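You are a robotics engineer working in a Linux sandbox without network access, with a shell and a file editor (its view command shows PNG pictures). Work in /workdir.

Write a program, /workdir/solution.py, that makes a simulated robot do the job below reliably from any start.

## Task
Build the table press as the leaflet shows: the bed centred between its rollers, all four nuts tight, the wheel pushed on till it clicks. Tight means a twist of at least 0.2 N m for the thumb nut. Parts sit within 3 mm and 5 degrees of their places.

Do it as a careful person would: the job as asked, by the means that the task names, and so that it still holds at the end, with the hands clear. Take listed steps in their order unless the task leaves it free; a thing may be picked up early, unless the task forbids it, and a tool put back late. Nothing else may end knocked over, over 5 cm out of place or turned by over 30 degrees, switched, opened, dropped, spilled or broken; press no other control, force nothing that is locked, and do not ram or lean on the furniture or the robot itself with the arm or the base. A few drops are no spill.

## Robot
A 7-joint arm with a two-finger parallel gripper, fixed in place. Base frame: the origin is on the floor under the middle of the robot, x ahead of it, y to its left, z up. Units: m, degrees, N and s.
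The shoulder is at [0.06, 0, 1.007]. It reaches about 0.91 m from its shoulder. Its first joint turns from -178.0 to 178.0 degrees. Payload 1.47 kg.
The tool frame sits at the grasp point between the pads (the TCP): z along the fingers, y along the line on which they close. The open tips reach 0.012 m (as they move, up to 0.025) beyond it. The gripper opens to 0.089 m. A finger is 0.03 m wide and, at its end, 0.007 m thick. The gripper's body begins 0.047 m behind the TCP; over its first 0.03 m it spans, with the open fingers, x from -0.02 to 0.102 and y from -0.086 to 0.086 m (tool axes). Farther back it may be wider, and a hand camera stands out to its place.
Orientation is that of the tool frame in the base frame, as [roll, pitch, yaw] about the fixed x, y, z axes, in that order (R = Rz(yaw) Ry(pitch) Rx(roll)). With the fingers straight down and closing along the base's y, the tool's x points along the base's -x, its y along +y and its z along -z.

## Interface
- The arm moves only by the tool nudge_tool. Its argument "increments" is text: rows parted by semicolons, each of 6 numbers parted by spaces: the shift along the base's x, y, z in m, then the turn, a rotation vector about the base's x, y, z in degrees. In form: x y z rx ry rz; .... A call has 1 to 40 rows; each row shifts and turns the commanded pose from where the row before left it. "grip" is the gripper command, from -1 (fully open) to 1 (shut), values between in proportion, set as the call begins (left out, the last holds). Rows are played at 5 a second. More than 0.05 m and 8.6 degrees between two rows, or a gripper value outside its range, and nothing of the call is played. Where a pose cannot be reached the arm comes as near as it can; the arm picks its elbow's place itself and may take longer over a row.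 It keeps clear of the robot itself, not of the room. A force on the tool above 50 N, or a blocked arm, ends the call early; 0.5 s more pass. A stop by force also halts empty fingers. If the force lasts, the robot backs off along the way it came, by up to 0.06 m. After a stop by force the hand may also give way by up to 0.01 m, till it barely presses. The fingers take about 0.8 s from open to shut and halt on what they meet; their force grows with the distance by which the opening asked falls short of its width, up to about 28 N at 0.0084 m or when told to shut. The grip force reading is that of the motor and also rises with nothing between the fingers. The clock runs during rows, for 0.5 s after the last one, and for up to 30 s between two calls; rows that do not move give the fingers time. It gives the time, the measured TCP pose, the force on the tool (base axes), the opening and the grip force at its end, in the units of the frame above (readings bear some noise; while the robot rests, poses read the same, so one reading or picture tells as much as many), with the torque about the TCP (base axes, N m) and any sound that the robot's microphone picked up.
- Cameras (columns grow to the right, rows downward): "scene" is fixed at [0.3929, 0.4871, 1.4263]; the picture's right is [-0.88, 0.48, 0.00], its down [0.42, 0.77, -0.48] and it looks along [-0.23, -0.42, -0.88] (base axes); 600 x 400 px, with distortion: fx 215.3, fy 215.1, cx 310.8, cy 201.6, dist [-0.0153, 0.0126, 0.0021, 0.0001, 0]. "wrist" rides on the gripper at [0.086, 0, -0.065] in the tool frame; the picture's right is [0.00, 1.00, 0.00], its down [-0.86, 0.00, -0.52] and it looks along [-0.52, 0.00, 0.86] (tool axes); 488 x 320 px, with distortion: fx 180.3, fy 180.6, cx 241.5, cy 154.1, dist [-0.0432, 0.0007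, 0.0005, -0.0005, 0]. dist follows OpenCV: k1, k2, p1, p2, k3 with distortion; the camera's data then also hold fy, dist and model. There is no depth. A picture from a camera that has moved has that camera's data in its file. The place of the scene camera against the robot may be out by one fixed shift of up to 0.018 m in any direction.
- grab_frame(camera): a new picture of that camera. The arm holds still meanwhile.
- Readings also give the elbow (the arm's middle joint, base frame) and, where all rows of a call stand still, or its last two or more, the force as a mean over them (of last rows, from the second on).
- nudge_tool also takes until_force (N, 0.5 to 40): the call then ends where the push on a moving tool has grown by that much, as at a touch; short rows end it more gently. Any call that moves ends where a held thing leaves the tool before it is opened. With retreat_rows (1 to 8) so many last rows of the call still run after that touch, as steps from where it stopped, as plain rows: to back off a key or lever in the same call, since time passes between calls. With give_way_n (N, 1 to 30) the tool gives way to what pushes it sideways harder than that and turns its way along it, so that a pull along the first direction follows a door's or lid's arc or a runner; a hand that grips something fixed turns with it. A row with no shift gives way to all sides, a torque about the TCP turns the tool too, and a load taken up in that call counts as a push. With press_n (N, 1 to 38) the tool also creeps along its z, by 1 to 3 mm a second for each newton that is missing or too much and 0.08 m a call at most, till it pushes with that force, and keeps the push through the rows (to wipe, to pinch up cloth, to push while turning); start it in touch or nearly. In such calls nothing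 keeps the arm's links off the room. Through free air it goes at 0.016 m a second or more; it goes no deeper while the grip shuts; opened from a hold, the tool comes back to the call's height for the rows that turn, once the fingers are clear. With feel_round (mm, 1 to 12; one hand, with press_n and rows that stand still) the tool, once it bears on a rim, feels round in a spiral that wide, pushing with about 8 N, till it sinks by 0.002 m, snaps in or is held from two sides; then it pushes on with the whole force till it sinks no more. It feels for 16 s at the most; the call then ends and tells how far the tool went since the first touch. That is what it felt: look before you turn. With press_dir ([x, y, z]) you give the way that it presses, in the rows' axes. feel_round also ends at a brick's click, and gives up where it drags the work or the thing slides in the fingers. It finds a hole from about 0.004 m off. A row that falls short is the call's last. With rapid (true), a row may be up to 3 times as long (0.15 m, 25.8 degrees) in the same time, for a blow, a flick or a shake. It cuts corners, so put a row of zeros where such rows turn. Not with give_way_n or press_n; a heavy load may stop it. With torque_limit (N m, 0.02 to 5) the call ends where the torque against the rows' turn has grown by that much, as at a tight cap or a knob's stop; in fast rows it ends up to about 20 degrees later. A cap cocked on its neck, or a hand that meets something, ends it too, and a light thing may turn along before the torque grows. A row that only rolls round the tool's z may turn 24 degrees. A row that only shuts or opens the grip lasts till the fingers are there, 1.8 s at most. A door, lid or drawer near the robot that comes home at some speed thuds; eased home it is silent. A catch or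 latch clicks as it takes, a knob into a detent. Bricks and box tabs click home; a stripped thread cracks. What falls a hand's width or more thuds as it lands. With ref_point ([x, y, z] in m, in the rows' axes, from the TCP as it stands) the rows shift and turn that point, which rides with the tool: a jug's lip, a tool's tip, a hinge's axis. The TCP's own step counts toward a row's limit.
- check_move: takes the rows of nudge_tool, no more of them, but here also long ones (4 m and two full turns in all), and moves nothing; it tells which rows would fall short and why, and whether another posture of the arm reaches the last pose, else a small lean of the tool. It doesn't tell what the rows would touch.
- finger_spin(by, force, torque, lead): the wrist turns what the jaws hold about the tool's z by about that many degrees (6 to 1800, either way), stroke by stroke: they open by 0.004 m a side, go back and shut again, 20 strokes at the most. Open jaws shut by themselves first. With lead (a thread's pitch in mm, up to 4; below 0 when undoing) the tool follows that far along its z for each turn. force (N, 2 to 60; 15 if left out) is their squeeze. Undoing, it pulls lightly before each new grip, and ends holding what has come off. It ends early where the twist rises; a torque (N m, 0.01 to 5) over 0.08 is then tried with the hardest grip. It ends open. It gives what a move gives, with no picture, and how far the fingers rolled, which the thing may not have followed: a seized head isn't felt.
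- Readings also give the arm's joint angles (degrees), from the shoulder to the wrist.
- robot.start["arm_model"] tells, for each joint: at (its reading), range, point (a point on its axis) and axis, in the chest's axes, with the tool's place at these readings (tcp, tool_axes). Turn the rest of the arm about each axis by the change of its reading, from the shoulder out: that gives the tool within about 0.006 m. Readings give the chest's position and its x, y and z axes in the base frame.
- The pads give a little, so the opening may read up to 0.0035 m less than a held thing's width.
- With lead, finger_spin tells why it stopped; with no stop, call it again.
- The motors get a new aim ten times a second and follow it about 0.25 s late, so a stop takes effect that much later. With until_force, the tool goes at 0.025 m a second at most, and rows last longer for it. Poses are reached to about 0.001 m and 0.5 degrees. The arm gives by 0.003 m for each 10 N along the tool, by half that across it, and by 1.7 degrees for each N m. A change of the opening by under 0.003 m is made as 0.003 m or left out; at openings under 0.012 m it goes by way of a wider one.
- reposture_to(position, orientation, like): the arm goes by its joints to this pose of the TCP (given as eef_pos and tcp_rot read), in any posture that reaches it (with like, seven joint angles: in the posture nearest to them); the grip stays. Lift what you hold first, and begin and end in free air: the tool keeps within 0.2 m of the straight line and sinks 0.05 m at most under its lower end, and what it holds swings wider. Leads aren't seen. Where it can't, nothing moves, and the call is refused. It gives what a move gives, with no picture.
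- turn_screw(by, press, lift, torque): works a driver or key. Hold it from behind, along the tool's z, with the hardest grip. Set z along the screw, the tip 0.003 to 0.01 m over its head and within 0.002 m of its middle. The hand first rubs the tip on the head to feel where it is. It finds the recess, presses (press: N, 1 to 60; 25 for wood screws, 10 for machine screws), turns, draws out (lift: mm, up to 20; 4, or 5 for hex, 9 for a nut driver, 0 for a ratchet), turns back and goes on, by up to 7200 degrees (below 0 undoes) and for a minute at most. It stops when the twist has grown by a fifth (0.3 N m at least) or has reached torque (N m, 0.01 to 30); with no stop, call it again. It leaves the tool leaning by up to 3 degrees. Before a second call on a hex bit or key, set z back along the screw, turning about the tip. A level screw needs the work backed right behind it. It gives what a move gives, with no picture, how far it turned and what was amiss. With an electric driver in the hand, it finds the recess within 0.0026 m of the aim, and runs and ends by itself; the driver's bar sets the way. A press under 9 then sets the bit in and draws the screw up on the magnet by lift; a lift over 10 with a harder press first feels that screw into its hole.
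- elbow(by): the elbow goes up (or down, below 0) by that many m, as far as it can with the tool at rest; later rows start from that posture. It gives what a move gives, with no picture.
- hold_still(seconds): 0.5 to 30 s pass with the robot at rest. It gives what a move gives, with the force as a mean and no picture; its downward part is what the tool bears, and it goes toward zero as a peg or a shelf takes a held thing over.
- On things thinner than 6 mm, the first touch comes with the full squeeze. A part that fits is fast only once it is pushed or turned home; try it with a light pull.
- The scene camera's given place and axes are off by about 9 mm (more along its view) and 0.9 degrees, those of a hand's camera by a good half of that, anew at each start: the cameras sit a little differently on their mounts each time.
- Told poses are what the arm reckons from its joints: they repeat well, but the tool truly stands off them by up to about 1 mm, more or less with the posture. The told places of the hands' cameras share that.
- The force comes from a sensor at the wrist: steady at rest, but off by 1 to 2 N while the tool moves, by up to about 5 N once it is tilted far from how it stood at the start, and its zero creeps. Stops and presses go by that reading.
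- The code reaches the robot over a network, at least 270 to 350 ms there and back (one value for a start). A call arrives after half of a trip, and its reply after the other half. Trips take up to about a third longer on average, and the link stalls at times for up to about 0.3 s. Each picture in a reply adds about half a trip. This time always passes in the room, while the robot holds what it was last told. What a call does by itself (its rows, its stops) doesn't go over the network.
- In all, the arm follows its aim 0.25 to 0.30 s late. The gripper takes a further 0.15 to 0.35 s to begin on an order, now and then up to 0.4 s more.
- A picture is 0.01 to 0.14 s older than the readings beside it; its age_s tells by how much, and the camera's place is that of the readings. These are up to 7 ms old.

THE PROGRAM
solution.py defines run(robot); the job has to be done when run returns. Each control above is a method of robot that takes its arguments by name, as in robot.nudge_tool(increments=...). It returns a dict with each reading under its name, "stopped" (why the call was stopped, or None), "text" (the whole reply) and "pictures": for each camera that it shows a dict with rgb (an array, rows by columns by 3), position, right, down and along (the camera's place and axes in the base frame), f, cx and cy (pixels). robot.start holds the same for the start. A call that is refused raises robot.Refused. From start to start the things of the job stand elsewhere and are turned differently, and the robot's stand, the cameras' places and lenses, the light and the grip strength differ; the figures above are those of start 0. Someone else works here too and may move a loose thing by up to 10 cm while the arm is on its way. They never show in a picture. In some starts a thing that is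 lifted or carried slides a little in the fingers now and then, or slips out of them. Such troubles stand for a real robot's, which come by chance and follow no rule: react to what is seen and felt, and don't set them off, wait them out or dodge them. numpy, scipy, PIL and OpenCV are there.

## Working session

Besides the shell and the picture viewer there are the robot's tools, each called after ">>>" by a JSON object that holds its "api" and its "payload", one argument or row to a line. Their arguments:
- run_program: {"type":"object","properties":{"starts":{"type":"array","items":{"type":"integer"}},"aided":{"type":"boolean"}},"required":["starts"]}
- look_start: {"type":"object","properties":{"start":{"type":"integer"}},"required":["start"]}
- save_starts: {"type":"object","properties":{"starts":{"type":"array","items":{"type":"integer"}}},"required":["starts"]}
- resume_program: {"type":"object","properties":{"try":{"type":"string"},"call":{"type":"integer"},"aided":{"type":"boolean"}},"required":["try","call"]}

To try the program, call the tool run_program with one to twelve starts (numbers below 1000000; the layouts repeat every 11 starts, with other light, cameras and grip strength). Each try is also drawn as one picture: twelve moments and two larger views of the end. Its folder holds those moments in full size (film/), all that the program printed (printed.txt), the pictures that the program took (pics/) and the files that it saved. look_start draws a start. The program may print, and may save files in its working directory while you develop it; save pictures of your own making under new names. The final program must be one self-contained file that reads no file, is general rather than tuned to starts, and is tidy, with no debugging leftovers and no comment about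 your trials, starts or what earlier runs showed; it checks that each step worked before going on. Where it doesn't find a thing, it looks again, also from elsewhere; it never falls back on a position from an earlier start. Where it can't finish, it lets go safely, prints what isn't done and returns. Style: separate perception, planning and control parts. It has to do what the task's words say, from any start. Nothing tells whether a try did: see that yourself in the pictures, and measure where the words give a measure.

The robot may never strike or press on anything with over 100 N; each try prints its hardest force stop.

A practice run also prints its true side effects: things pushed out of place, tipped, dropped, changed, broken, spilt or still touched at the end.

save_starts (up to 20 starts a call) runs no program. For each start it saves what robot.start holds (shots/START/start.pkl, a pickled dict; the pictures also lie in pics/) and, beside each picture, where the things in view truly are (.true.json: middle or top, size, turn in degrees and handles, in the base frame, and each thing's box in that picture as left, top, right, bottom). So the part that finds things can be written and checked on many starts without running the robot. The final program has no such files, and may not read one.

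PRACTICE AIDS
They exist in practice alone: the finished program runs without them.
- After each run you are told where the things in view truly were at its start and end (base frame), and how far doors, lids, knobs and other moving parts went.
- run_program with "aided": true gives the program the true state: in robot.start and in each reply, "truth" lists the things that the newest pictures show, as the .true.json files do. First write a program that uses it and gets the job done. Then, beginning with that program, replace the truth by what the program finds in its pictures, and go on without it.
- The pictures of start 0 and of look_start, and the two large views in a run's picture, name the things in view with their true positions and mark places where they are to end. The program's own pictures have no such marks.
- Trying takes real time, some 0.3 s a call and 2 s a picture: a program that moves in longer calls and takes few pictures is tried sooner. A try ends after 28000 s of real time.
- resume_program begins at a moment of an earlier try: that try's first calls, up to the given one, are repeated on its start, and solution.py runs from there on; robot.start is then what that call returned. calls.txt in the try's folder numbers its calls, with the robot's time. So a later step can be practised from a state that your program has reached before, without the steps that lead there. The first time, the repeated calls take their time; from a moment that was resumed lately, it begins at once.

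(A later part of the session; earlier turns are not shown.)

```bash
cd /workdir/dev; cat src/a_*.py src/b_*.py
```

```text
"""Builds the table press of the leaflet with a 7-joint arm and its wrist camera.

Layout of this file:
  1. geometry   - poses, solids and the shapes of the parts and of the hand
  2. perception - pictures in, poses out
  3. planning   - poses in, grasps and paths out
  4. control    - the only code that moves the robot
  5. the job    - the leaflet's steps, each one checked

Lengths are in metres, angles in degrees, poses are 4 x 4 matrices.
"""
import functools
import itertools
from dataclasses import dataclass, field

import cv2
import numpy as np
from scipy.spatial.transform import Rotation

# =============================================================================
# 1. Geometry
# =============================================================================

MM = 0.001
X, Y, Z = np.eye(3)


def unit(v):
    v = np.asarray(v, float)
    return v / np.maximum(np.linalg.norm(v, axis=-1, keepdims=True), 1e-12)


def pose(axes=np.eye(3), origin=(0, 0, 0)):
    t = np.eye(4)
    t[:3, :3], t[:3, 3] = axes, origin
    return t


def shift(*offset):
    return pose(origin=np.ravel(offset))


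def turn(axis, degrees, about=(0, 0, 0)):
    axes = cv2.Rodrigues(unit(axis) * np.radians(degrees))[0]
    return pose(axes, about - axes @ np.asarray(about, float))


def inverse(t):
    return pose(t[:3, :3].T, -t[:3, :3].T @ t[:3, 3])


def carry(t, points):
    return np.asarray(points) @ t[:3, :3].T + t[:3, 3]


def rotation_vector(axes):
    return Rotation.from_matrix(axes[:3, :3]).as_rotvec()


def twist(step, about=(0, 0, 0)):
    """The motion that shifts by step[:3] and turns by step[3:] (radians) about a point."""
    return shift(step[:3]) @ turn(step[3:], np.degrees(np.linalg.norm(step[3:])), about)


def distance(a, b):
    return float(np.linalg.norm(a[:3, 3] - b[:3, 3]))


def angle(a, b):
    return float(np.degrees(np.linalg.norm(rotation_vector(a[:3, :3].T @ b[:3, :3]))))


def angle_of(u, v):
    return float(np.degrees(np.arccos(np.clip(unit(u) @ unit(v), -1, 1))))


def aligning(u, v, about=(0, 0, 0)):
    """The least turn that takes the direction u to v."""
    axis = np.cross(u, v)
    if np.linalg.norm(axis) < 1e-9:
        axis = np.cross(u, X if abs(unit(u)[0]) < 0.9 else Y)
    return turn(axis, angle_of(u, v), about)


def blend(a, b, share):
    axes = cv2.Rodrigues(share * rotation_vector(b[:3, :3] @ a[:3, :3].T))[0] @ a[:3, :3]
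    return pose(axes, a[:3, 3] + share * (b[:3, 3] - a[:3, 3]))


def heading(v):
    return float(np.degrees(np.arctan2(v[1], v[0])))


def wrap(degrees):
    return (degrees + 180) % 360 - 180


BOX, ROD, BALL = range(3)


class Solids:
    """A set of boxes, rods (along their own z) and balls."""

    def __init__(self, kind=(), centre=(), axes=(), half=()):
        self.kind = np.array(kind, int)
        self.centre = np.reshape(centre, (-1, 3))
        self.axes = np.reshape(axes, (-1, 3, 3))
        self.half = np.reshape(half, (-1, 3))

    def __len__(self):
        return len(self.kind)

    def __getitem__(self, which):
        return Solids(self.kind[which], self.centre[which], self.axes[which], self.half[which])

    def __add__(self, other):
        return joined([self, other])

    def at(self, t):
        return Solids(self.kind, carry(t, self.centre), t[:3, :3] @ self.axes, self.half)

    def at_each(self, poses):
        centres = np.einsum('pij,sj->psi', poses[:, :3, :3], self.centre) + poses[:, None, :3, 3]
        count = len(poses)
        return Solids(np.tile(self.kind, count), centres, poses[:, None, :3, :3] @ self.axes, np.tile(self.half, (count, 1)))

    def boxed(self):
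        """The same solids with each thick rod as the four slabs of an octagon."""
        thick = (self.kind == ROD) & (self.half[:, 0] > 9 * MM)
        rods = self[thick]
        return self[~thick] + joined(
            Solids(rods.kind * 0, rods.centre, rods.axes @ turn(Z, a)[:3, :3], rods.half * [1, 0.415, 1])
            for a in (0, 45, 90, 135))

    def grown(self, by):
        return Solids(self.kind, self.centre, self.axes, self.half + by)

    def extent(self, direction):
        """How far the solids reach along a direction."""
        d = direction @ self.axes
        boxes = (np.abs(d) * self.half).sum(1)
        rods = np.hypot(d[:, 0], d[:, 1]) * self.half[:, 0] + np.abs(d[:, 2]) * self.half[:, 2]
        return float((self.centre @ direction + np.choose(self.kind, [boxes, rods, self.half[:, 0]])).max())

    def cross(self, starts, ends):
        """Which segments (rows) pass through which solids (columns)."""
        ways, centres = ends - starts, self.centre.T
        ahead = ways @ centres - (ways * starts).sum(1)[:, None]
        length = (ways * ways).sum(1)[:, None] + 1e-30
        share = np.clip(ahead / length, 0, 1)
        apart = (starts * starts).sum(1)[:, None] - 2 * starts @ centres + (centres * centres).sum(0)
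        crossed = apart - share * (2 * ahead - share * length) < (self.half * self.half).sum(1)
        i, j = np.nonzero(crossed)
        axes, half, kind = self.axes[j], self.half[j].T, self.kind[j]
        o, d = (np.einsum('ni,nij->jn', v, axes) for v in (starts[i] - self.centre[j], ways[i]))
        d = np.where(np.abs(d) < 1e-12, 1e-12, d)
        a, b = (-half - o) / d, (half - o) / d
        enter, leave = np.minimum(a, b).max(0, initial=0), np.maximum(a, b).min(0, initial=1)
        curved = np.array([kind != BOX, kind != BOX, kind == BALL])
        dd, od, oo = ((u * v * curved).sum(0) for u, v in ((d, d), (o, d), (o, o)))
        span = np.sqrt(np.maximum(od ** 2 - dd * (oo - half[0] ** 2), 0))
        within = np.maximum(enter * dd, -od - span) < np.minimum(leave * dd, -od + span)
        crossed[i, j] = np.where(kind == BOX, enter < leave, within)
        return crossed

    def hide(self, points, eye):
        """Which points can't be seen from the eye."""
        return self.cross(points, eye).any(1)

    def contain(self, points):
        return self.cross(points, points + 1e-7).any(1)

    def gaps(self, other, enough=0.03):
        """For each solid, the room (up to `enough`) that its box leaves to the other boxes."""
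        local = (self.centre @ np.hstack([*other.axes, np.zeros((3, 0))])).reshape(len(self), -1, 3)
        outside = np.maximum(np.abs(local - np.einsum('bi,bij->bj', other.centre, other.axes)) - other.half, 0)
        near = (np.linalg.norm(self.half, axis=1) + enough) ** 2
        i, j = np.nonzero(np.einsum('abj,abj->ab', outside, outside) < near[:, None])
        r = np.swapaxes(self.axes[i], 1, 2) @ other.axes[j]
        t = np.einsum('nji,nj->ni', self.axes[i], other.centre[j] - self.centre[i])
        q, a, b = np.abs(r), self.half[i], other.half[j]
        own_faces = np.abs(t) - a - np.einsum('nik,nk->ni', q, b)
        other_faces = np.abs(np.einsum('ni,nik->nk', t, r)) - b - np.einsum('nik,ni->nk', q, a)
        u, v = [1, 2, 0], [2, 0, 1]
        edges = (np.abs(t[:, v, None] * r[:, u] - t[:, u, None] * r[:, v])
                 - a[:, u, None] * q[:, v] - a[:, v, None] * q[:, u]
                 - b[:, None, u] * q[:, :, v] - b[:, None, v] * q[:, :, u])
        sine = np.sqrt(np.maximum(1 - r * r, 0))
        edges = np.where(sine > 0.01, edges / np.maximum(sine, 0.01), -1).reshape(-1, 9)
        room = np.full(len(self), float(enough))
        np.minimum.at(room, i, np.hstack([own_faces, other_faces, edges]).max(1))
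        return room


def joined(sets):
    sets = [Solids(), *sets]
    return Solids(*(np.concatenate([getattr(s, name) for s in sets]) for name in ('kind', 'centre', 'axes', 'half')))


def box(x, y, z):
    """A box from three spans in mm; a single number is a width about zero."""
    spans = np.array([(-s / 2, s / 2) if np.isscalar(s) else s for s in (x, y, z)], float) * MM
    return Solids([BOX], spans.mean(1), np.eye(3), np.abs(spans[:, 1] - spans[:, 0]) / 2)


def rod(start, end, diameter):
    """A rod between two points, in mm."""
    start, end = np.array(start) * MM, np.array(end) * MM
    half = [diameter * MM / 2, diameter * MM / 2, np.linalg.norm(end - start) / 2]
    return Solids([ROD], (start + end) / 2, aligning(Z, end - start)[:3, :3], half)


def ball(centre, diameter):
    return Solids([BALL], np.array(centre) * MM, np.eye(3), [diameter * MM / 2] * 3)


def spread(half, spacing):
    """Evenly spread places from -half to half, without the ends."""
    count = max(1, int(2 * half / spacing + 0.37))
    return ((np.arange(count) + 0.5) / count * 2 - 1) * half


def ring(radius, spacing):
    a = spread(np.pi, min(spacing / radius, 0.5))
    return np.c_[np.cos(a), np.sin(a), 0 * a]


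class Shape:
    """Solids with holes, and the lines along which a picture of them shows edges."""

    def __init__(self, solids, holes=(), spacing=2):
        self.solids, self.holes, self.spacing = joined(solids), joined(holes), spacing * MM
        edges = [self._creases(self.solids[[i]]) for i in range(len(self.solids))]
        edges += [self._creases(self.holes[[i]], hollow=True) for i in range(len(self.holes))]
        points, one, other = np.concatenate(edges, axis=1)
        seam = (self.solids.contain(points + (one - other) * 0.1 * MM)
                | self.solids.contain(points + (other - one) * 0.1 * MM))
        seam &= ~self.holes.grown(0.2 * MM).contain(points)
        self.creases = points[~seam], one[~seam], other[~seam]
        low, high = (s * np.array([self.solids.extent(s * a) for a in (X, Y, Z)]) for s in (-1, 1))
        self.middle, self.radius = (low + high) / 2, np.linalg.norm(high - low) / 2
        self.centroid = np.average(self.solids.centre, axis=0, weights=self.solids.half.prod(1))

    def _creases(self, solid, hollow=False):
        """Points on a solid's sharp edges, with the normals of the two faces that meet there."""
        half, rows = solid.half[0], [np.zeros((3, 0, 3))]
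        if solid.kind[0] == BOX:
            for k, s, t in itertools.product(range(3), (-1, 1), (-1, 1)):
                along, one, other = np.roll(np.eye(3), -k, axis=0) * [[1], [s], [t]]
                points = np.outer(spread(half[k], self.spacing), along) + (one + other) * half
                rows.append(np.broadcast_arrays(points, one, other))
        elif solid.kind[0] == ROD:
            out = ring(half[0], self.spacing)
            for end in (Z, -Z):
                rows.append(np.broadcast_arrays((out + end) * half, end, end if hollow else out))
        creases = np.concatenate(rows, axis=1) @ solid.axes[0].T
        creases[0] += solid.centre[0]
        return creases

    def lines(self, eye):
        """Edge points as seen from an eye: places, directions, which face the eye, which are outline."""
        points, one, other = self.creases
        sight = unit(eye - points)
        a, b = (one * sight).sum(1), (other * sight).sum(1)
        along = np.cross(one, other)
        flat = np.linalg.norm(along, axis=1) < 0.5
        if flat.any():
            nearest = np.linalg.norm(points[flat, None] - self.holes.centre, axis=-1).argmin(1)
            along[flat] = unit(np.cross(one[flat], points[flat] - self.holes.centre[nearest]))
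        rows = [(points, along, np.maximum(a, b) > 0.05, (np.minimum(a, b) < 0) | flat)]
        for kind, centre, axes, half in zip(*vars(self.solids).values()):
            if kind == BOX:
                continue
            axis, to_eye = axes[:, 2], eye - centre
            if kind == ROD:
                to_eye = to_eye - axis * (to_eye @ axis)
            lean = min(half[0] / max(np.linalg.norm(to_eye), 1e-9), 1)
            if kind == ROD:
                steps = spread(half[2], self.spacing)
                sides = np.outer(np.repeat([1, -1], len(steps)), unit(np.cross(axis, to_eye)))
                middle, along = centre + np.outer(np.tile(steps, 2), axis), np.broadcast_to(axis, sides.shape)
            else:
                sides = ring(half[0], self.spacing) @ aligning(Z, to_eye)[:3, :3].T
                middle, along = centre, unit(np.cross(to_eye, sides))
            points = middle + half[0] * (lean * unit(to_eye) + np.sqrt(1 - lean ** 2) * sides)
            rows.append((points, along, np.full(len(points), lean < 1), np.ones(len(points), bool)))
        return tuple(np.concatenate(column) for column in zip(*rows))

    def seen_lines(self, eye):
        points, along, facing, outline = self.lines(eye)
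        seen = np.flatnonzero(facing)
        lifted = points[seen] + unit(eye - points[seen]) * 0.3 * MM
        seen = seen[~self.solids.grown(-0.1 * MM).hide(lifted, eye)]
        return points[seen], along[seen], outline[seen], seen


# ---- the parts, as measured (mm) ----

BENCH_HEIGHT = 0.740
BOARD_HEIGHT = 0.748
SIDES = (1, -1)
STUDS = [(66 * sx, 42 * sy) for sx in SIDES for sy in SIDES]
ONE_WAY = (pose(),)
HALF_TURN = (pose(), turn(Z, 180))
QUARTER_TURNS = tuple(turn(Z, a) for a in range(0, 360, 90))


@dataclass(eq=False)
class Part:
    """A kind of part."""
    name: str
    shape: Shape
    swatches: dict                  # its colours, the chief one first, and where it shows them
    alike: tuple = HALF_TURN        # turns that leave it as it was
    ups: tuple = (Z,)               # its own directions that point up when it lies still
    round_about: object = None      # an axis about which its turn doesn't matter
    holds: list = field(default_factory=list)
    weight: float = 0.1             # kg, roughly
    usual_ups: int = 1              # how many of the ups need no fall to come about
    heights: tuple = (BENCH_HEIGHT, BOARD_HEIGHT)   # at which its underside may lie

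    @property
    def colour(self):
        return next(iter(self.swatches))


@dataclass(eq=False)
class Hold:
    """Where the pads can close on a part: along `axis`, on a patch of faces `width` apart."""
    axis: np.ndarray
    width: float
    patch: Solids
    cost: float = 0.0
    exact: bool = True              # or else the part may swivel as the pads close


def _base():
    plate = box(168.6, 149.2, (1, 14.8))
    label = box(70, (-69.5, -57), (14.7, 16.2))
    studs = [rod((x, y, 14), (x, y, 129), 7.6) for x, y in STUDS]
    swatches = {'grey': box(168, 149, (14, 16)), 'label': label}
    return Part('base', Shape([plate, label, *studs], spacing=3), swatches, ONE_WAY, heights=(BENCH_HEIGHT,))


def _frame():
    cheeks = [box(16, (7.5 * s, 53.8 * s), (0, 89.6)) for s in SIDES]
    ledges = [box((7.5, 18.7), (21 * s, 53 * s), (28, 37.6)) for s in SIDES]
    holes = [rod((0, 42 * s, 0), (0, 42 * s, 89.6), 9) for s in SIDES]
    holds = [Hold(X, 16 * MM, joined(cheeks))]
    holds += [Hold(Y, 46.5 * MM, box(16, (7.5 * s, 54 * s), (45, 90)), 2) for s in SIDES]
    return Part('side frame', Shape([*cheeks, box(16, 15.1, (0, 14.4)), *ledges], holes, 2.5),
                {'green': joined(cheeks)}, ONE_WAY, ups=(Z, X, -X, Y, -Y), holds=holds, weight=0.5)


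def _roller(name, colour, right_end, alike):
    body = rod((-50.2, 0, 0), (50.2, 0, 0), 31.9)
    solids = [body, rod((-56, 0, 0), (56, 0, 0), 20.7), rod((-77, 0, 0), (right_end, 0, 0), 13.8)]
    swatches = {colour: body, 'steel': rod((80, 0, 0), (96, 0, 0), 13)} if right_end > 80 else {colour: body}
    return Part(name, Shape(solids), swatches, alike, round_about=X, holds=[Hold(Y, 32 * MM, box(34, 32, 2))], weight=0.7)


def _bed():
    plate = box(111.7, 189.5, (0, 5.7))
    handles = [box(42.6, (82.9 * s, 93.6 * s), (5, 23.2)) for s in SIDES]
    holds = [Hold(Y, 12 * MM, box(44, (82.3 * s, 94.3 * s), (6, 24))) for s in SIDES]
    return Part('bed', Shape([plate, *handles], spacing=3), {'brown': box(111, 180, (4, 5.7))}, holds=holds, weight=0.3,
                heights=(BENCH_HEIGHT, BOARD_HEIGHT, BOARD_HEIGHT + 12 * MM))


def _block():
    solids = [box(16.5, 13.7, (0, 21.6))] + [box((8.5 * s, 11.3 * s), 21.6, (5.2, 21.6)) for s in SIDES]
    holds = [Hold(X, 23 * MM, box(23, 22, (5, 22))), Hold(Y, 22 * MM, box(23, 22, (5, 22)))]
    for yaw in (15, 30, 45, 60, 75, -15, -30, -45, -60, -75):
        axis = turn(Z, yaw)[:3, 0]
        holds.append(Hold(axis, np.abs(axis) @ [23, 22, 0] * MM, box(3, 3, (5, 22)), 2, exact=False))
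    return Part('bearing block', Shape(solids, spacing=1.2), {'brass': joined(solids)}, ups=(Z, Y, X, -Z), holds=holds,
                usual_ups=4)


def _bar():
    body = box(16, 108, (0, 9.8))
    solids = [body, rod((0, 0, 9), (0, 0, 18), 5.9), rod((0, 0, 17.1), (0, 0, 25), 14.8)]
    holes = [rod((0, 42 * s, 0), (0, 42 * s, 9.8), 9.1) for s in SIDES]
    holds = [Hold(X, 16 * MM, box(16, 108, (0, 10))), Hold(Y, 15 * MM, box(3, 15, (17, 26)), 2),
             Hold(Z, 26 * MM, box(11, 11, (0, 26)), exact=False)]
    return Part('bridge bar', Shape(solids, holes, 1.5), {'black': body}, ups=(Z, X), holds=holds, usual_ups=2)


def _nut():
    body = rod((0, 0, 4.5), (0, 0, 14.6), 26.4)
    shape = Shape([body, rod((0, 0, 0), (0, 0, 5), 16)], [rod((0, 0, 0), (0, 0, 14.6), 8.1)], 1.2)
    return Part('thumb nut', shape, {'brass': body}, ONE_WAY, (Z, -Z, X), Z, [Hold(Y, 26.3 * MM, box(7, 26, (4.5, 14.6)))])


def _wheel():
    hub = rod((0, 0, 0), (0, 0, 33), 27.7)
    ends = [(34 * sx, 34 * sy, 8) for sx in SIDES for sy in SIDES]
    solids = [hub] + [rod((0, 0, 8), end, 6.8) for end in ends] + [ball(end, 15) for end in ends]
    holds = [Hold(axis, 28 * MM, box(*(4 + 24 * axis[:2]), (2, 33))) for axis in (X, Y)]
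    return Part('star wheel', Shape(solids, spacing=1.5), {'red': hub}, QUARTER_TURNS, (Z, -Z), holds=holds, weight=0.2)


def _leaflet():
    sheet, margin = (box(420, 1, (0, top)).at(turn(X, -32.3)) for top in (300, 30))
    return Part('leaflet', Shape([sheet], spacing=8), {'white': margin}, ONE_WAY, heights=(BENCH_HEIGHT,))


BASE, FRAME, BED, BLOCK, BAR, NUT, WHEEL = _base(), _frame(), _bed(), _block(), _bar(), _nut(), _wheel()
BARE_ROLLER = _roller('bare roller', 'steel', 77, HALF_TURN)
FELTED_ROLLER = _roller('felted roller', 'felt', 97.2, ONE_WAY)
BOARD = Part('board', Shape([box(270, 310, (0, 8))], spacing=8), {'wood': box(270, 310, (7, 8))}, heights=(BENCH_HEIGHT,))
LEAFLET = _leaflet()

# What belongs on the bench, and how many; those that are easiest to tell come first.
KIT = [((LEAFLET,), 1), ((BASE,), 1), ((BOARD,), 2), ((BED,), 1), ((FRAME,), 2), ((WHEEL,), 1), ((FELTED_ROLLER,), 1),
       ((BARE_ROLLER,), 1), ((BAR,), 2), ((NUT, BLOCK), 6)]


def look_alikes(part):
    return next(parts for parts, _ in KIT if part in parts)


# ---- the leaflet's steps, in the base's frame (mm) ----

@dataclass(eq=False)
class Seat:
    """Where a part belongs. It comes in against `way`, and passes each rim at some height above the seat."""
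    part: Part
    place: np.ndarray
    rims: dict                  # height: the directions in which the part may miss the gap there
    carriers: tuple = ()        # the seats of the parts that carry it, if not the base
    way: np.ndarray = field(default_factory=Z.copy)

    @property
    def entry(self):
        return max(self.rims) * MM


def _seats():
    def at(*place):
        return shift(np.array(place) * MM)

    frames = tuple(Seat(FRAME, at(66 * s, 0, 16) @ turn(Z, 90 + 90 * s), {113: (X, Y)}) for s in (-1, 1))
    felted = Seat(FELTED_ROLLER, at(0, 0, 76), {40: (X,), 34: (Y,)}, frames)
    return [*frames,
            Seat(BARE_ROLLER, at(0, 0, 38), {78: (X,), 72: (Y,)}, frames),
            Seat(BED, at(0, 0, 54), {75: (X,), 52: (X,)}, frames),
            felted,
            *(Seat(BLOCK, at(66 * s, 0, 83), {23: (Y,), 17.8: (X,)}, (frame,)) for s, frame in zip((-1, 1), frames)),
            *(Seat(BAR, at(66 * s, 0, 106), {23: (X, Y)}) for s in (-1, 1)),
            *(Seat(NUT, at(x, y, 116), {13: (X, Y)}) for x, y in STUDS),
            Seat(WHEEL, at(80, 0, 76) @ turn(Y, 90), {18: (Y, Z)}, (felted,), X)]


SEATS = _seats()


# ---- the hand, in the tool's frame (mm) ----

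WIDEST = 0.0889


def tip_reach(opening):
    """How far the fingertips reach beyond the grasp point; the fingers swing on links."""
    return np.sqrt(0.055 ** 2 - (opening / 2 - 0.009) ** 2) - 0.0299


def fingers(opening):
    tip, inner = tip_reach(opening) / MM, opening / 2 / MM
    steps = [(30, 0, 7, -14, 0), (30, 0, 10, -39, -14), (36, 4, 20, -54, -39), (36, 4, 35, -75, -52)]
    return joined(box(wide, (s * (inner + a), s * (inner + b)), (tip + top, tip + end))
                  for wide, a, b, top, end in steps for s in SIDES)


@functools.lru_cache(None)
def hand(opening):
    """The fingers, the links, the body, the camera on its stalk and the wrist."""
    return joined([fingers(opening), box(36, opening / MM + 84, (-105, -50)), box(42, 104, (-77, -47)),
                   box(66, 104, (-110, -77)), box(78, 108, (-180, -110)), box((-60, -30), 40, (-122, -76)),
                   box((70, 110), 30, (-100, -53)), box((35, 85), 10, (-130, -85)), box(84, 84, (-290, -180))])


@functools.lru_cache(None)
def hand_in_view(opening):
    return (fingers(opening) + box(40, opening / MM + 84, (-100, -47))).grown(1.2 * MM)
```

```bash
cd /workdir/dev; cat src/c_*.py src/d_*.py
```

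```text
# =============================================================================
# 2. Perception
# =============================================================================


BENCH_TONE = np.array([-0.1, -0.13, 0.05])

# A colour is a range of brightness and a stretch of tints (log red/green, log green/blue) with a tolerance.
COLOURS = {
    'bench': ((-0.7, 0.6), (-0.14, 0.045), (-0.11, 0.06), 0.03),
    'grey': ((-0.3, 0.4), (-0.04, -0.07), (-0.03, -0.055), 0.03),
    'black': ((-3.0, -0.45), (-0.03, -0.07), (0.02, -0.01), 0.045),
    'steel': ((-0.3, 1.5), (-0.04, -0.09), (0.02, 0.03), 0.035),
    'felt': ((0.35, 1.5), (-0.01, 0.015), (0.04, 0.08), 0.03),
    'white': ((0.25, 1.5), (0.0, -0.02), (0.01, 0.01), 0.04),
    'wood': ((-0.6, 0.8), (0.12, 0.19), (0.16, 0.26), 0.05),
    'label': ((-0.8, 0.9), (0.06, 0.12), (0.3, 0.8), 0.07),
    'brown': ((-0.8, 0.7), (0.09, -0.04), (0.4, 0.12), 0.04),
    'brass': ((-1.3, 1.0), (0.16, 0.5), (0.27, 0.95), 0.08),
    'green': ((-1.3, 0.6), (-0.42, 0.22), (-0.62, 0.32), 0.08),
    'red': ((-1.2, 0.6), (0.75, 0.08), (1.15, 0.18), 0.14),
}


class Mount:
    """The wrist camera: its place on the hand, as told and as calibrated, and its white balance."""

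    def __init__(self, told):
        self.told, self.place = told, told.copy()
        self.neutral = np.zeros(3)

    def balance(self, views):
        """Takes the brightest things as white at first, then settles on the tint and brightness of the bench top."""
        tones = np.concatenate([view.tones[:view.size[1] // 2:3, ::3].reshape(-1, 3) for view in views])
        high, top = np.percentile(tones[:, 0], [95, 99.5])
        self.neutral = np.median(tones[(tones[:, 0] > high) & (tones[:, 0] < top)], axis=0)
        for tolerance in (0.06, 0.04, 0.03):
            bench = tones[np.linalg.norm((tones - self.neutral - BENCH_TONE)[:, 1:], axis=1) < tolerance]
            if len(bench) > 500:
                self.neutral = np.median(bench, axis=0) - BENCH_TONE


def camera_pose(picture):
    axes = Rotation.from_matrix(np.c_[picture['right'], picture['down'], picture['along']])
    return pose(axes.as_matrix(), picture['position'])


class View:
    """One picture of the wrist camera, with the hand and its load as they stood."""

    def __init__(self, picture, mount, position, opening, load=Solids()):
        self.mount = mount
        self.tool = pose((camera_pose(picture) @ inverse(mount.told))[:3, :3], position)
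        self.hand, self.load = hand_in_view(opening).at(self.tool), load.at(self.tool)
        self.focal = np.array([picture['f'], picture['fy']])
        self.centre = np.array([picture['cx'], picture['cy']])
        self.distortion = np.array(picture['dist'], float)
        self.rgb = np.asarray(picture['rgb'], np.float32)
        self.size = np.array(self.rgb.shape[1::-1])
        tone = cv2.GaussianBlur(self.rgb, (0, 0), 0.6)
        red, green, blue = np.moveaxis(np.log(tone + 40), -1, 0)
        self.contrast = np.dstack([(red + 2 * green + blue) / 4, 1.5 * (red - green), green - blue])
        red, green, blue = np.moveaxis(np.log(tone + 8), -1, 0)
        self.tones = np.dstack([(red + green + blue) / 3, red - green, green - blue])
        self._fields = {}

    def likeness(self, colour, pixels):
        """How well (0 to 1) some pixels match a colour."""
        (dark, bright), start, end, tolerance = COLOURS[colour]
        tones = sample(self.tones, pixels) - self.mount.neutral
        tint, stretch = tones[..., 1:] - start, np.subtract(end, start)
        off = tint - np.clip(tint @ stretch / (stretch @ stretch), 0, 1)[..., None] * stretch
        shade = tones[..., 0] - np.clip(tones[..., 0], dark, bright)
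        return np.exp(-0.5 * ((off * off).sum(-1) / tolerance ** 2 + (shade / 0.12) ** 2))

    def past_hand(self, pixels):
        """Which pixels lie in the picture and look past the fingers."""
        if 'hand' not in self._fields:
            grid = np.stack(np.meshgrid(*(np.arange(0, n + 4, 4) for n in self.size)), -1)
            hidden = (self.hand + self.load).grown(2 * MM).hide(self.eye + 0.3 * self.rays(grid), self.eye)
            self._fields['hand'] = hidden.reshape(grid.shape[:2]).astype(np.float32)
        return self.inside(pixels) & (sample(self._fields['hand'], pixels / 4) < 0.1)

    def edge_field(self, blur):
        """Edge directions as doubled angles, so that clutter cancels out, smeared by `blur` pixels."""
        if 0 not in self._fields:
            gx, gy = (cv2.Sobel(self.contrast, -1, k, 1 - k, scale=1 / 8) for k in (1, 0))
            doubled = np.dstack([(gx * gx - gy * gy).sum(-1), 2 * (gx * gy).sum(-1)])
            self._fields[0] = doubled / (np.linalg.norm(doubled, axis=-1, keepdims=True) + 0.035 ** 2)
        level = max(1, round(blur))
        if level not in self._fields:
            self._fields[level] = cv2.GaussianBlur(self._fields[0], (0, 0), 0.8 * level) * (1 + 0.25 * level)
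        return self._fields[level]

    @property
    def camera(self):
        return self.tool @ self.mount.place

    @property
    def eye(self):
        return self.camera[:3, 3]

    def project(self, points):
        local = carry(inverse(self.camera), points)
        flat = local[..., :2] / np.maximum(local[..., 2:], 1e-4)
        x, y = flat[..., 0], flat[..., 1]
        k1, k2, p1, p2, _ = self.distortion
        r2 = np.minimum(x * x + y * y, 4)
        bent = flat * (1 + k1 * r2 + k2 * r2 * r2)[..., None]
        bent += np.stack([2 * p1 * x * y + p2 * (r2 + 2 * np.minimum(x * x, 4)),
                          2 * p2 * x * y + p1 * (r2 + 2 * np.minimum(y * y, 4))], -1).clip(-0.05, 0.05)
        return bent * self.focal + self.centre

    def rays(self, pixels):
        matrix = np.array([[self.focal[0], 0, self.centre[0]], [0, self.focal[1], self.centre[1]], [0, 0, 1]])
        flat = cv2.undistortPoints(np.array(pixels, float).reshape(-1, 1, 2), matrix, self.distortion)[:, 0]
        return unit(np.c_[flat, np.ones(len(flat))]) @ self.camera[:3, :3].T

    def inside(self, pixels, margin=3):
        return ((pixels >= margin) & (pixels <= self.size - 1 - margin)).all(-1)


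def sample(image, pixels):
    """The image's values at any array of (column, row) places."""
    flat = np.asarray(pixels, np.float32).reshape(-1, 2)
    padded = np.resize(flat, (len(flat) // 1024 + 1, 1024, 2))
    values = cv2.remap(image, padded[..., 0], padded[..., 1], cv2.INTER_LINEAR, borderMode=cv2.BORDER_REPLICATE)
    return values.reshape(-1, *image.shape[2:])[:len(flat)].reshape(pixels.shape[:-1] + image.shape[2:])


def edges_across(view, pixels, normals, reach):
    """The three strongest edges across each line element: offsets in pixels, and strengths."""
    steps = np.arange(-reach - 1, reach + 1.01, 0.5)
    places = pixels[:, None] + steps[:, None] * normals[:, None]
    along = normals[:, None, ::-1] * [-1, 1]
    left, middle, right = (sample(view.contrast, places + k * along) for k in (-1, 0, 1))
    profile = (left + middle + right) / 3
    across = np.linalg.norm(profile[:, 2:] - profile[:, :-2], axis=-1)
    slanted = np.linalg.norm(right - left, axis=-1)[:, 1:-1] / 2
    before, here, after = across[:, :-2], across[:, 1:-1], across[:, 2:]
    strength = np.where((here > before) & (here >= after), np.maximum(here - slanted[:, 1:-1], 0), 0)
    offset = steps[2:-2] + 0.25 * (after - before) / np.maximum(2 * here - before - after, 1e-9)
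    best = np.argsort(-strength, axis=1)[:, :3]
    return np.take_along_axis(offset, best, 1).clip(-reach, reach), np.take_along_axis(strength, best, 1)


# ---- fitting shapes to edges ----

@dataclass(eq=False)
class Body:
    """A shape being fitted. Its pose is in the room, or in the tool's frame while it is held."""
    shape: Shape
    pose: np.ndarray
    play: tuple = (10, 10, 10, 20, 20, 20)      # how far it may be off: mm and degrees, in those same axes
    held: bool = False
    support: float = 0.0                        # the share of its outline that the pictures show
    count: int = 0                              # of so many outline points in view

    def __post_init__(self):
        self.expected = self.pose.copy()

    def pose_in(self, view):
        return view.tool @ self.pose if self.held else self.pose

    def pull(self):
        """Normal equations that hold it near the expected pose; what is held swivels about the fingertips."""
        pivot = carry(inverse(self.expected), 0.015 * Z) if self.held else self.shape.middle
        return pull_towards(self.pose, self.expected, self.play, self.shape.middle, pivot, self.expected[:3, :3])


def visible_lines(shape, where, view, screen, margin):
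    """A shape's edge points that a view shows: places, pixels, normals in the picture, outline flags."""
    points, along, outline, _ = shape.seen_lines(carry(inverse(where), view.eye))
    points, along = carry(where, points), along @ where[:3, :3].T
    pixels = view.project(points)
    keep = np.flatnonzero(view.inside(pixels, margin))
    lifted = points[keep] + unit(view.eye - points[keep]) * 0.8 * MM
    keep = keep[~(screen + view.hand).hide(lifted, view.eye)]
    slope = view.project(points[keep] + along[keep] * 1e-5) - pixels[keep]
    return points[keep], pixels[keep], unit(slope)[:, ::-1] * [1, -1], outline[keep]


def pixel_gradient(view, points):
    """How the pixels of points change with their places: n x 2 x 3."""
    moved = view.project(points[:, None] + np.vstack([np.zeros(3), np.eye(3) * 1e-6]))
    return np.swapaxes(moved[:, 1:] - moved[:, :1], 1, 2) / 1e-6


class EdgeMatch:
    """Edge points of one body in one view, each with the picture's edges that lie near it."""

    def __init__(self, body, view, screen, reach):
        self.body, self.view, where = body, view, body.pose_in(view)
        points, self.pixels, self.normals, self.outline = visible_lines(body.shape, where, view, screen, reach + 2)
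        self.local = carry(inverse(where), points)
        self.offsets, strengths = edges_across(view, self.pixels, self.normals, reach)
        self.trust = np.clip((strengths - 0.012) / 0.04, 0, 1) * (0.7 + 0.3 * np.minimum(strengths / 0.15, 1))

    def misses(self, tolerance):
        """For each point, how far the likeliest edge is off (pixels) and how much that counts."""
        points = carry(self.body.pose_in(self.view), self.local)
        moved = ((self.view.project(points) - self.pixels) * self.normals).sum(1)
        miss = self.offsets - moved[:, None]
        weight = self.trust / (1 + (miss / tolerance) ** 2) ** 2
        rows, best = np.arange(len(miss)), weight.argmax(1)
        return points, miss[rows, best], weight[rows, best]

    def equations(self, tolerance):
        """Normal equations over the body's motion and the mount's, each in its own axes."""
        points, miss, weight = self.misses(tolerance)
        weight = weight * np.where(self.outline, 1, 0.5) / max(1.0, tolerance / 2) ** 2
        gradient = np.einsum('ni,nij->nj', self.normals, pixel_gradient(self.view, points))
        where, camera = self.body.pose_in(self.view), self.view.camera
        lever = points - carry(where, self.body.shape.middle)
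        rows = np.c_[gradient @ where[:3, :3], np.cross(lever, gradient) @ where[:3, :3],
                     -gradient @ camera[:3, :3], -np.cross(points - camera[:3, 3], gradient) @ camera[:3, :3],
                     gradient, miss]
        full = rows.T @ (rows * weight[:, None])
        sight = carry(where, self.body.shape.middle) - camera[:3, 3]
        size_error = 0.3 * np.linalg.norm(sight) / (self.view.focal[0] * self.body.shape.radius)
        doubt = np.eye(3) * (0.02 * MM if self.body.held else 0.25 * MM) ** 2 + np.outer(sight, sight) * size_error ** 2
        own = slice(12, 15)         # each view has an error of its own, from the arm and from blur
        full -= full[:, own] @ np.linalg.solve(full[own, own] + np.linalg.inv(doubt), full[own])
        return full[:12, :12], full[:12, -1]


def pull_towards(current, expected, play, middle=np.zeros(3), pivot=np.zeros(3), axes=np.eye(3)):
    """Normal equations, over a motion about the middle, for a play that is given at a pivot and in other axes."""
    back = inverse(current) @ expected
    effect = np.block([[axes, -axes @ np.cross(np.eye(3), pivot - middle)], [np.zeros((3, 3)), axes]])
    weight = effect.T @ np.diag(1 / np.r_[np.array(play[:3]) * MM, np.radians(play[3:])] ** 2) @ effect
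    return weight, weight @ np.r_[carry(back, middle) - middle, rotation_vector(back)]


def fit(bodies, views, screen=Solids(), reaches=(6, 4, 2.5), calibrate=False):
    """Moves the bodies, and the camera on its mount if asked, till their edges meet the pictures'."""
    mount, size = views[0].mount, 6 * len(bodies) + 6
    for reach in reaches:
        matches = []
        for (k, body), view in itertools.product(enumerate(bodies), views):
            others = joined(other.shape.solids.at(other.pose_in(view)) for other in bodies if other is not body)
            matches.append((k, EdgeMatch(body, view, screen + others + (Solids() if body.held else view.load), reach)))
        for tolerance in reach * np.array([0.7, 0.55, 0.4, 0.33]):
            lhs, rhs = np.zeros((size, size)), np.zeros(size)
            for k, match in matches:
                index = np.r_[6 * k:6 * k + 6, size - 6:size]
                a, b = match.equations(tolerance)
                lhs[np.ix_(index, index)] += a
                rhs[index] += b
            pulls = [body.pull() for body in bodies] + [pull_towards(mount.place, mount.told, (4, 4, 4, 1, 1, 1))]
            for k, (a, b) in enumerate(pulls):
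                lhs[6 * k:6 * k + 6, 6 * k:6 * k + 6] += a
                rhs[6 * k:6 * k + 6] += b
            free = size if calibrate else size - 6
            steps = np.linalg.solve(lhs[:free, :free], rhs[:free]).reshape(-1, 6)
            for body, step in zip(bodies, steps):
                body.pose = body.pose @ twist(step, body.shape.middle)
            if calibrate:
                mount.place = mount.place @ twist(steps[-1])
    for body in bodies:
        hits = np.concatenate([m.misses(1.6)[2][m.outline] for _, m in matches if m.body is body])
        body.count, body.support = len(hits), float(hits.sum() / (len(hits) + 8))
    return bodies


# ---- searching for a part's pose ----

def lying_poses(part, ups=None):
    """Every way in which a part can lie, with its middle over the origin and its underside at height zero."""
    poses = []
    for up in ups or part.ups:
        lying = aligning(up, Z) @ shift(-part.shape.middle)
        lying = shift(0, 0, part.shape.solids.at(lying).extent(-Z)) @ lying
        period = 360 // sum(angle_of(t[:3, :3] @ up, up) < 1 for t in part.alike)
        if part.round_about is not None and abs(part.round_about @ up) > 0.9:
            period = 1
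        poses += [turn(Z, yaw) @ lying for yaw in np.arange(0, period, 7.5)]
    return poses


def outline_scores(shape, where, offsets, views, screen, tolerance, held=False):
    """How well edges in the views run along the shape's outline, for each of many shifts of one pose."""
    total, weight = np.zeros(len(offsets)), 15.0
    for view in views:
        points, pixels, normals, outline = visible_lines(shape, where, view, screen if held else screen + view.load, 2)
        keep = np.flatnonzero(outline)
        keep = keep[::len(keep) // 90 + 1]
        if len(keep):
            blur = tolerance * view.focal[0] / np.linalg.norm(points.mean(0) - view.eye)
            places = pixels[keep] + np.einsum('nij,oj->oni', pixel_gradient(view, points[keep]), offsets)
            nx, ny = normals[keep].T
            total += (sample(view.edge_field(blur), places) * np.c_[nx * nx - ny * ny, 2 * nx * ny]).sum((1, 2))
            weight += len(keep)
    return total / weight


def search(part, views, spot, window, screen=Solids(), ups=None, keep=4):
    """The likeliest poses of a part that lies within `window` of a spot, best first."""
    tolerance, heights = max(0.055 * part.shape.radius, 1.2 * MM), part.heights
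    steps = spread(window + tolerance, max(1.2 * tolerance, window / 12))
    offsets = np.array([(x, y, h - heights[0]) for x in steps for y in steps for h in heights])
    start = shift(spot[0], spot[1], heights[0])
    found = []
    for lying in lying_poses(part, ups):
        scores = outline_scores(part.shape, start @ lying, offsets, views, screen, tolerance)
        found.append((scores.max(), shift(offsets[scores.argmax()]) @ start @ lying))
    distinct = []
    for _, where in sorted(found, key=lambda item: -item[0]):
        if len(distinct) < keep and not any(mismatch(part, where, other)[1] < 20 for other in distinct):
            distinct.append(where)
    return distinct


def nearest_alike(part, where, wanted):
    """The same placing of a part, described by the pose that is nearest to the wanted one."""
    options = [where @ t for t in part.alike]
    if part.round_about is not None:
        options = [pose((aligning(wanted[:3, :3] @ part.round_about, t[:3, :3] @ part.round_about) @ wanted)[:3, :3], t[:3, 3])
                   for t in options]
    return min(options, key=lambda t: angle(t, wanted))


def mismatch(part, where, wanted):
    """How far (m, degrees) a part is from a pose."""
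    where = nearest_alike(part, where, wanted)
    return float(np.linalg.norm(carry(where, part.shape.middle) - carry(wanted, part.shape.middle))), angle(where, wanted)
```

```bash
cd /workdir/dev; cat src/e_find.py src/e_measure.py
```

```text
# ---- finding parts by colour ----

CELL = 0.004
FARTHEST = 0.98


@dataclass(eq=False)
class Thing:
    """A part in the room."""
    part: Part
    pose: np.ndarray
    score: float = 0.0

    @property
    def solids(self):
        return self.part.shape.solids.at(self.pose)

    @property
    def middle(self):
        return carry(self.pose, self.part.shape.middle)


def solids_of(things):
    return joined(thing.solids for thing in things)


def grid_round(spot, radius):
    steps = np.arange(-radius, radius + CELL, CELL)
    return np.stack(np.meshgrid(spot[0] + steps, spot[1] + steps), -1)


def colour_map(views, colour, cells, screen):
    """For places in the room, how far the views that show them agree on a colour."""
    total, count = np.zeros(len(cells)), np.zeros(len(cells))
    for view in views:
        pixels = view.project(cells)
        seen = np.flatnonzero(view.past_hand(pixels))
        seen = seen[~screen.hide(cells[seen], view.eye)]
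        total[seen] += view.likeness(colour, pixels[seen])
        count[seen] += 1
    return total / (count + 0.3)


class Room:
    """The bench top as the views show it, and the things found on it."""

    def __init__(self, views):
        self.things, self.cells = [], grid_round((0, 0), FARTHEST)
        places = np.c_[self.cells.reshape(-1, 2), np.full(self.cells[..., 0].size, BENCH_HEIGHT)]
        agreed = colour_map(views, 'bench', places, Solids()).reshape(self.cells.shape[:2])
        top = cv2.morphologyEx((agreed > 0.3).astype(np.uint8), cv2.MORPH_OPEN, np.ones((5, 5)))
        labels = cv2.connectedComponents(cv2.dilate(top, np.ones((17, 17))))[1]
        self.bare = (top > 0) & (labels == np.bincount(labels[top > 0], minlength=1).argmax())
        self.edge = cv2.convexHull(self.cells[self.bare].astype(np.float32))

    def all(self, *parts):
        return [thing for thing in self.things if thing.part in parts]

    def solids(self, *without):
        """Everything but some things or kinds of part."""
        return solids_of(thing for thing in self.things if thing not in without and thing.part not in without)

    def inside_edge(self, spot):
        """How far inside the bench's edge a spot lies."""
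        return cv2.pointPolygonTest(self.edge, (float(spot[0]), float(spot[1])), True)


def colour_response(part, views, grid, room, up):
    """For each place of a grid, how well a patch of the part's colour there has the part's outline."""
    swatches = [part.swatches[part.colour].at(lying) for lying in lying_poses(part, [up])]
    level = swatches[0].centre[:, 2].mean()
    cells = np.c_[grid.reshape(-1, 2), np.full(grid[..., 0].size, np.mean(part.heights) + level)]
    agreed = colour_map(views, part.colour, cells, solids_of(room.all(LEAFLET))).astype(np.float32)
    some = np.flatnonzero(agreed > 0.05)
    taken = room.solids(BOARD).grown(2 * MM) + solids_of(room.all(LEAFLET)).grown(12 * MM)
    agreed[some[taken.contain(cells[some])]] = 0
    scale = max(1, part.shape.radius / 0.08) * MM
    near = grid_round((0, 0), CELL * round((part.shape.radius + 12 * scale) / CELL))
    flat = np.c_[near.reshape(-1, 2), np.full(near[..., 0].size, level)]
    responses = []
    for swatch in swatches:
        inner, gap, rim = (swatch.grown(by * scale).contain(flat) for by in (1, 5, 12))
        kernel = inner / inner.sum() - (rim & ~gap) / (rim & ~gap).sum()
        responses.append(cv2.filter2D(agreed.reshape(grid.shape[:2]), -1, kernel.reshape(near.shape[:2])))
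    return np.max(responses, axis=0)


def colour_spots(part, views, spot, radius, room, ups):
    """Likely places of a part on the bench within a radius of a spot, best first, with their likelihoods."""
    grid = grid_round(spot, radius + part.shape.radius)
    best = np.max([colour_response(part, views, grid, room, up) for up in ups], axis=0)
    best[np.linalg.norm(grid - spot[:2], axis=-1) > radius] = 0
    while best.max() > 0.1:
        place = grid.reshape(-1, 2)[best.argmax()]
        if part is LEAFLET or (room.inside_edge(place) > -0.015 and np.linalg.norm(place) < FARTHEST):
            yield place, float(best.max())
        best[np.linalg.norm(grid - place, axis=-1) < max(0.02, 0.4 * part.shape.radius)] = 0


def colour_share(part, where, views, screen):
    """How well (0 to 1) the views show the part's colours where it would have them."""
    inner = np.array(list(itertools.product((-0.55, 0, 0.55), repeat=3)))
    shares = []
    for colour, swatch in part.swatches.items():
        there = swatch.at(where)
        points = (there.centre[:, None] + (inner * there.half[:, None]) @ np.swapaxes(there.axes, 1, 2)).reshape(-1, 3)
        values = []
        for view in views:
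            pixels = view.project(points)
            seen = view.past_hand(pixels) & ~screen.hide(points, view.eye)
            values.extend(view.likeness(colour, pixels[seen]))
        shares.append(np.sum(values) / (len(values) + 2))
    return float(np.mean(shares))


def views_of(point, views, screen, most=4):
    """The nearest views that show a point."""
    point = np.reshape(point, (1, 3))
    good = [view for view in views if view.past_hand(view.project(point))[0] and not screen.hide(point, view.eye)[0]]
    return sorted(good, key=lambda view: np.linalg.norm(view.eye - point))[:most]


def best_match(part, views, spot, window, screen, ups=None, keep=3):
    """The part at the pose near a spot that best explains the views' edges and colours."""
    found = [Thing(part, shift(spot[0], spot[1], BENCH_HEIGHT))]
    for guess in search(part, views, spot, window, screen, ups, keep):
        body, = fit([Body(part.shape, guess)], views, screen, (5, 3.5, 2.5))
        found.append(Thing(part, body.pose, body.support * np.sqrt(colour_share(part, body.pose, views, screen))))
    return max(found, key=lambda thing: thing.score)


def find(parts, count, views, spot, radius, room, any_way_up=False):
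    """Up to `count` new things, each one of some like-coloured kinds of part, within a radius of a spot."""
    ups = {part: part.ups if any_way_up else part.ups[:part.usual_ups] for part in parts}
    first, screen, found = parts[0], room.solids(BOARD), []
    for place, likelihood in itertools.islice(colour_spots(first, views, spot, radius, room, ups[first]), count + 4):
        if len(found) >= count and likelihood < 0.5 * found[count - 1].score:
            break
        near = views_of(np.r_[place, first.heights[-1] + 0.01], views, solids_of(room.all(LEAFLET)))
        window = max(0.01, 0.25 * first.shape.radius)
        for part in parts if len(near) > 1 else ():
            thing = best_match(part, near, place, window, screen, ups[part])
            if thing.score > 0.2 and (part is BOARD or thing.solids.gaps(screen).min() > -7 * MM):
                found.append(thing)
        found.sort(key=lambda thing: -thing.score)
        found = [thing for k, thing in enumerate(found) if not any(
            np.linalg.norm(thing.middle - other.middle) < 0.8 * thing.part.shape.radius for other in found[:k])]
    return found[:count]


def take_stock(room, views):
    """Adds to the room whatever of the kit it lacks and the views show. Tells whether it is all there."""
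    for parts, count in KIT:
        lacking = count - len(room.all(*parts))
        if lacking > 0:
            found = find(parts, lacking, views, np.zeros(2), FARTHEST, room)
            room.things += found
            if found and parts == (BASE,):
                calibrate(found[0], views, Solids())
    tell_apart(room)
    return all(len(room.all(*parts)) >= count for parts, count in KIT)


def tell_apart(room):
    """From afar a block passes for a nut: of too many of one kind, the least convincing are of the other."""
    for part, other in ((NUT, BLOCK), (BLOCK, NUT)):
        wanted = sum(seat.part is part for seat in SEATS)
        for thing in sorted(room.all(part), key=lambda thing: -thing.score)[wanted:]:
            thing.part, thing.pose, thing.score = other, shift(thing.middle - other.shape.middle), 0


# ---- measuring from close by ----

SEEN = 0.42         # the least share of an outline that counts as having seen a thing


def on_bench(where):
    return pose(turn(Z, heading(where[:3, 0]))[:3, :3], [*where[:2, 3], BENCH_HEIGHT])


def calibrate(base, views, screen):
    """Finds the camera's true place on the hand together with the base's on the bench."""
    body = Body(BASE.shape, on_bench(base.pose), (10, 10, 0.5, 0.3, 0.3, 5))
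    fit([body], views, screen, (6, 4, 3, 2.5), calibrate=True)
    base.pose = body.pose


def at_rest(part, where):
    """The pose exactly level and on the bench or a board, if it is nearly so; or else None."""
    middle = carry(where, part.shape.middle)
    axis = where[:3, np.abs(where[2, :3]).argmax()]
    if part.round_about is X:
        level = aligning(where[:3, 0], where[:3, 0] * [1, 1, 0], middle) @ where
    else:
        level = aligning(axis * np.sign(axis[2]), Z, middle) @ where
    underside = -part.shape.solids.at(level).extent(-Z)
    drop = min((underside - height for height in part.heights), key=abs)
    if np.radians(angle(level, where)) * part.shape.radius < 1.4 * MM and abs(drop) < 2 * MM:
        return shift(-drop * Z) @ level
    return None


def measure(part, guess, views, screen):
    """A loose part, fitted to close views from a guess at its pose."""
    body, = fit([Body(part.shape, guess, (6, 6, 6, 12, 12, 12))], views, screen, (7, 4, 2.5))
    level = at_rest(part, body.pose)
    if level is not None:
        body, = fit([Body(part.shape, level, (3, 3, 0.6, 0.3, 0.3, 5))], views, screen, (2.5, 2.5))
    return Thing(part, body.pose, body.support * np.sqrt(colour_share(part, body.pose, views, screen)))


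def recognise(thing, views, room):
    """Settles what a thing is and how it lies, if close views show it about where it was thought to be."""
    screen, window = room.solids(thing, BOARD), max(0.006, 0.1 * thing.part.shape.radius)
    guesses = [(thing.part, thing.pose)]
    for part in look_alikes(thing.part):
        ups = part.ups if part is BLOCK else part.ups[:part.usual_ups]
        guesses += [(part, guess) for guess in search(part, views, thing.middle, window, screen, ups, len(ups) + 1)]
    best = max((measure(part, guess, views, screen) for part, guess in guesses), key=lambda found: found.score)
    if best.score > SEEN:
        thing.part, thing.pose, thing.score = best.part, best.pose, 1 + best.score
    return best.score > SEEN


def still_there(thing, view, room):
    """The thing's pose as one more view shows it, or None if it has gone from there."""
    body, = fit([Body(thing.part.shape, thing.pose, (0.5, 0.5, 0.5, 0.3, 0.3, 0.5))], [view], room.solids(thing, BOARD), (3, 2.5))
    return body.pose if body.support > SEEN or body.count < 15 else None


def measure_held(part, expected, view):
    """A part's pose in the tool's frame, where it was or else where it has clearly slid to."""
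    swivel = part.shape.radius / 0.025          # the long ones turn in the fingers more readily

    def fitted(guess, play):
        return fit([Body(part.shape, guess, (play, 0.3, play, 0.6, play * swivel, 0.6), True)], [view], reaches=(5, 3, 2.5))[0]

    slides = np.array([(x, 0, z) for x in range(-10, 11, 2) for z in range(-6, 19, 2)]) * MM
    guesses = []
    for turned in np.arange(-6, 7) * swivel:
        guess = turn(Y, turned, 0.015 * Z) @ expected
        scores = outline_scores(part.shape, view.tool @ guess, slides @ view.tool[:3, :3].T, [view], Solids(), 1.2 * MM, True)
        guesses.append((scores.max() - abs(turned) / 200, shift(slides[scores.argmax()]) @ guess))
    kept = fitted(expected, 0.45)
    slid = max((fitted(guess, 1.5) for _, guess in sorted(guesses, key=lambda item: -item[0])[:3]), key=lambda body: body.support)
    return slid if slid.support > kept.support + 0.14 else kept


class Press:
    """The base and the parts that have been put on it."""

    def __init__(self, base):
        self.base, self.fitted = base, {}

    @property
    def things(self):
        return [self.base, *self.fitted.values()]

    def way(self, seat):
        return self.base.pose[:3, :3] @ seat.way

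    def target(self, seat):
        """Where a seat is, going by what carries it."""
        bases = [nearest_alike(carrier.part, self.fitted[carrier].pose, self.base.pose @ carrier.place) @ inverse(carrier.place)
                 for carrier in seat.carriers] or [self.base.pose]
        return blend(bases[0], bases[-1], 0.5) @ seat.place

    def shape(self):
        placed = [(thing.part.shape, inverse(self.base.pose) @ thing.pose) for thing in self.things]
        return Shape([shape.solids.at(t) for shape, t in placed], [shape.holes.at(t) for shape, t in placed], 2.5)

    def move_to(self, where):
        motion = where @ inverse(self.base.pose)
        for thing in self.things:
            thing.pose = motion @ thing.pose

    def follow(self, views, room):
        """Fits the press as a whole to views. Tells whether they show it about where it was."""
        body = Body(self.shape(), on_bench(self.base.pose), (4, 4, 0.7, 0.2, 0.2, 2))
        fit([body], views, room.solids(*self.things, BOARD))
        if body.support > SEEN:
            self.move_to(body.pose)
        return body.support > SEEN

    def refine(self, seat, views, room, play):
        """Fits the part on a seat by itself, within a play (mm) of where it was. Tells how well the views show it."""
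        thing = self.fitted[seat]
        swivel = np.degrees(play * MM / thing.part.shape.radius)
        body = Body(thing.part.shape, thing.pose, (play, play, play, swivel, swivel, swivel))
        fit([body], views, room.solids(thing, BOARD), (2.5 + play, 2.5))
        thing.pose = body.pose
        return body.support

    def misfit(self, seat):
        """How far (m, degrees) the part on a seat is from where the leaflet has it."""
        where, wanted = self.fitted[seat].pose, self.base.pose @ seat.place
        if seat.part is WHEEL:
            wanted = aligning(where[:3, 2], wanted[:3, 2]) @ where
            wanted[:3, 3] = carry(self.base.pose, seat.place[:3, 3])
        return mismatch(seat.part, where, wanted)
```

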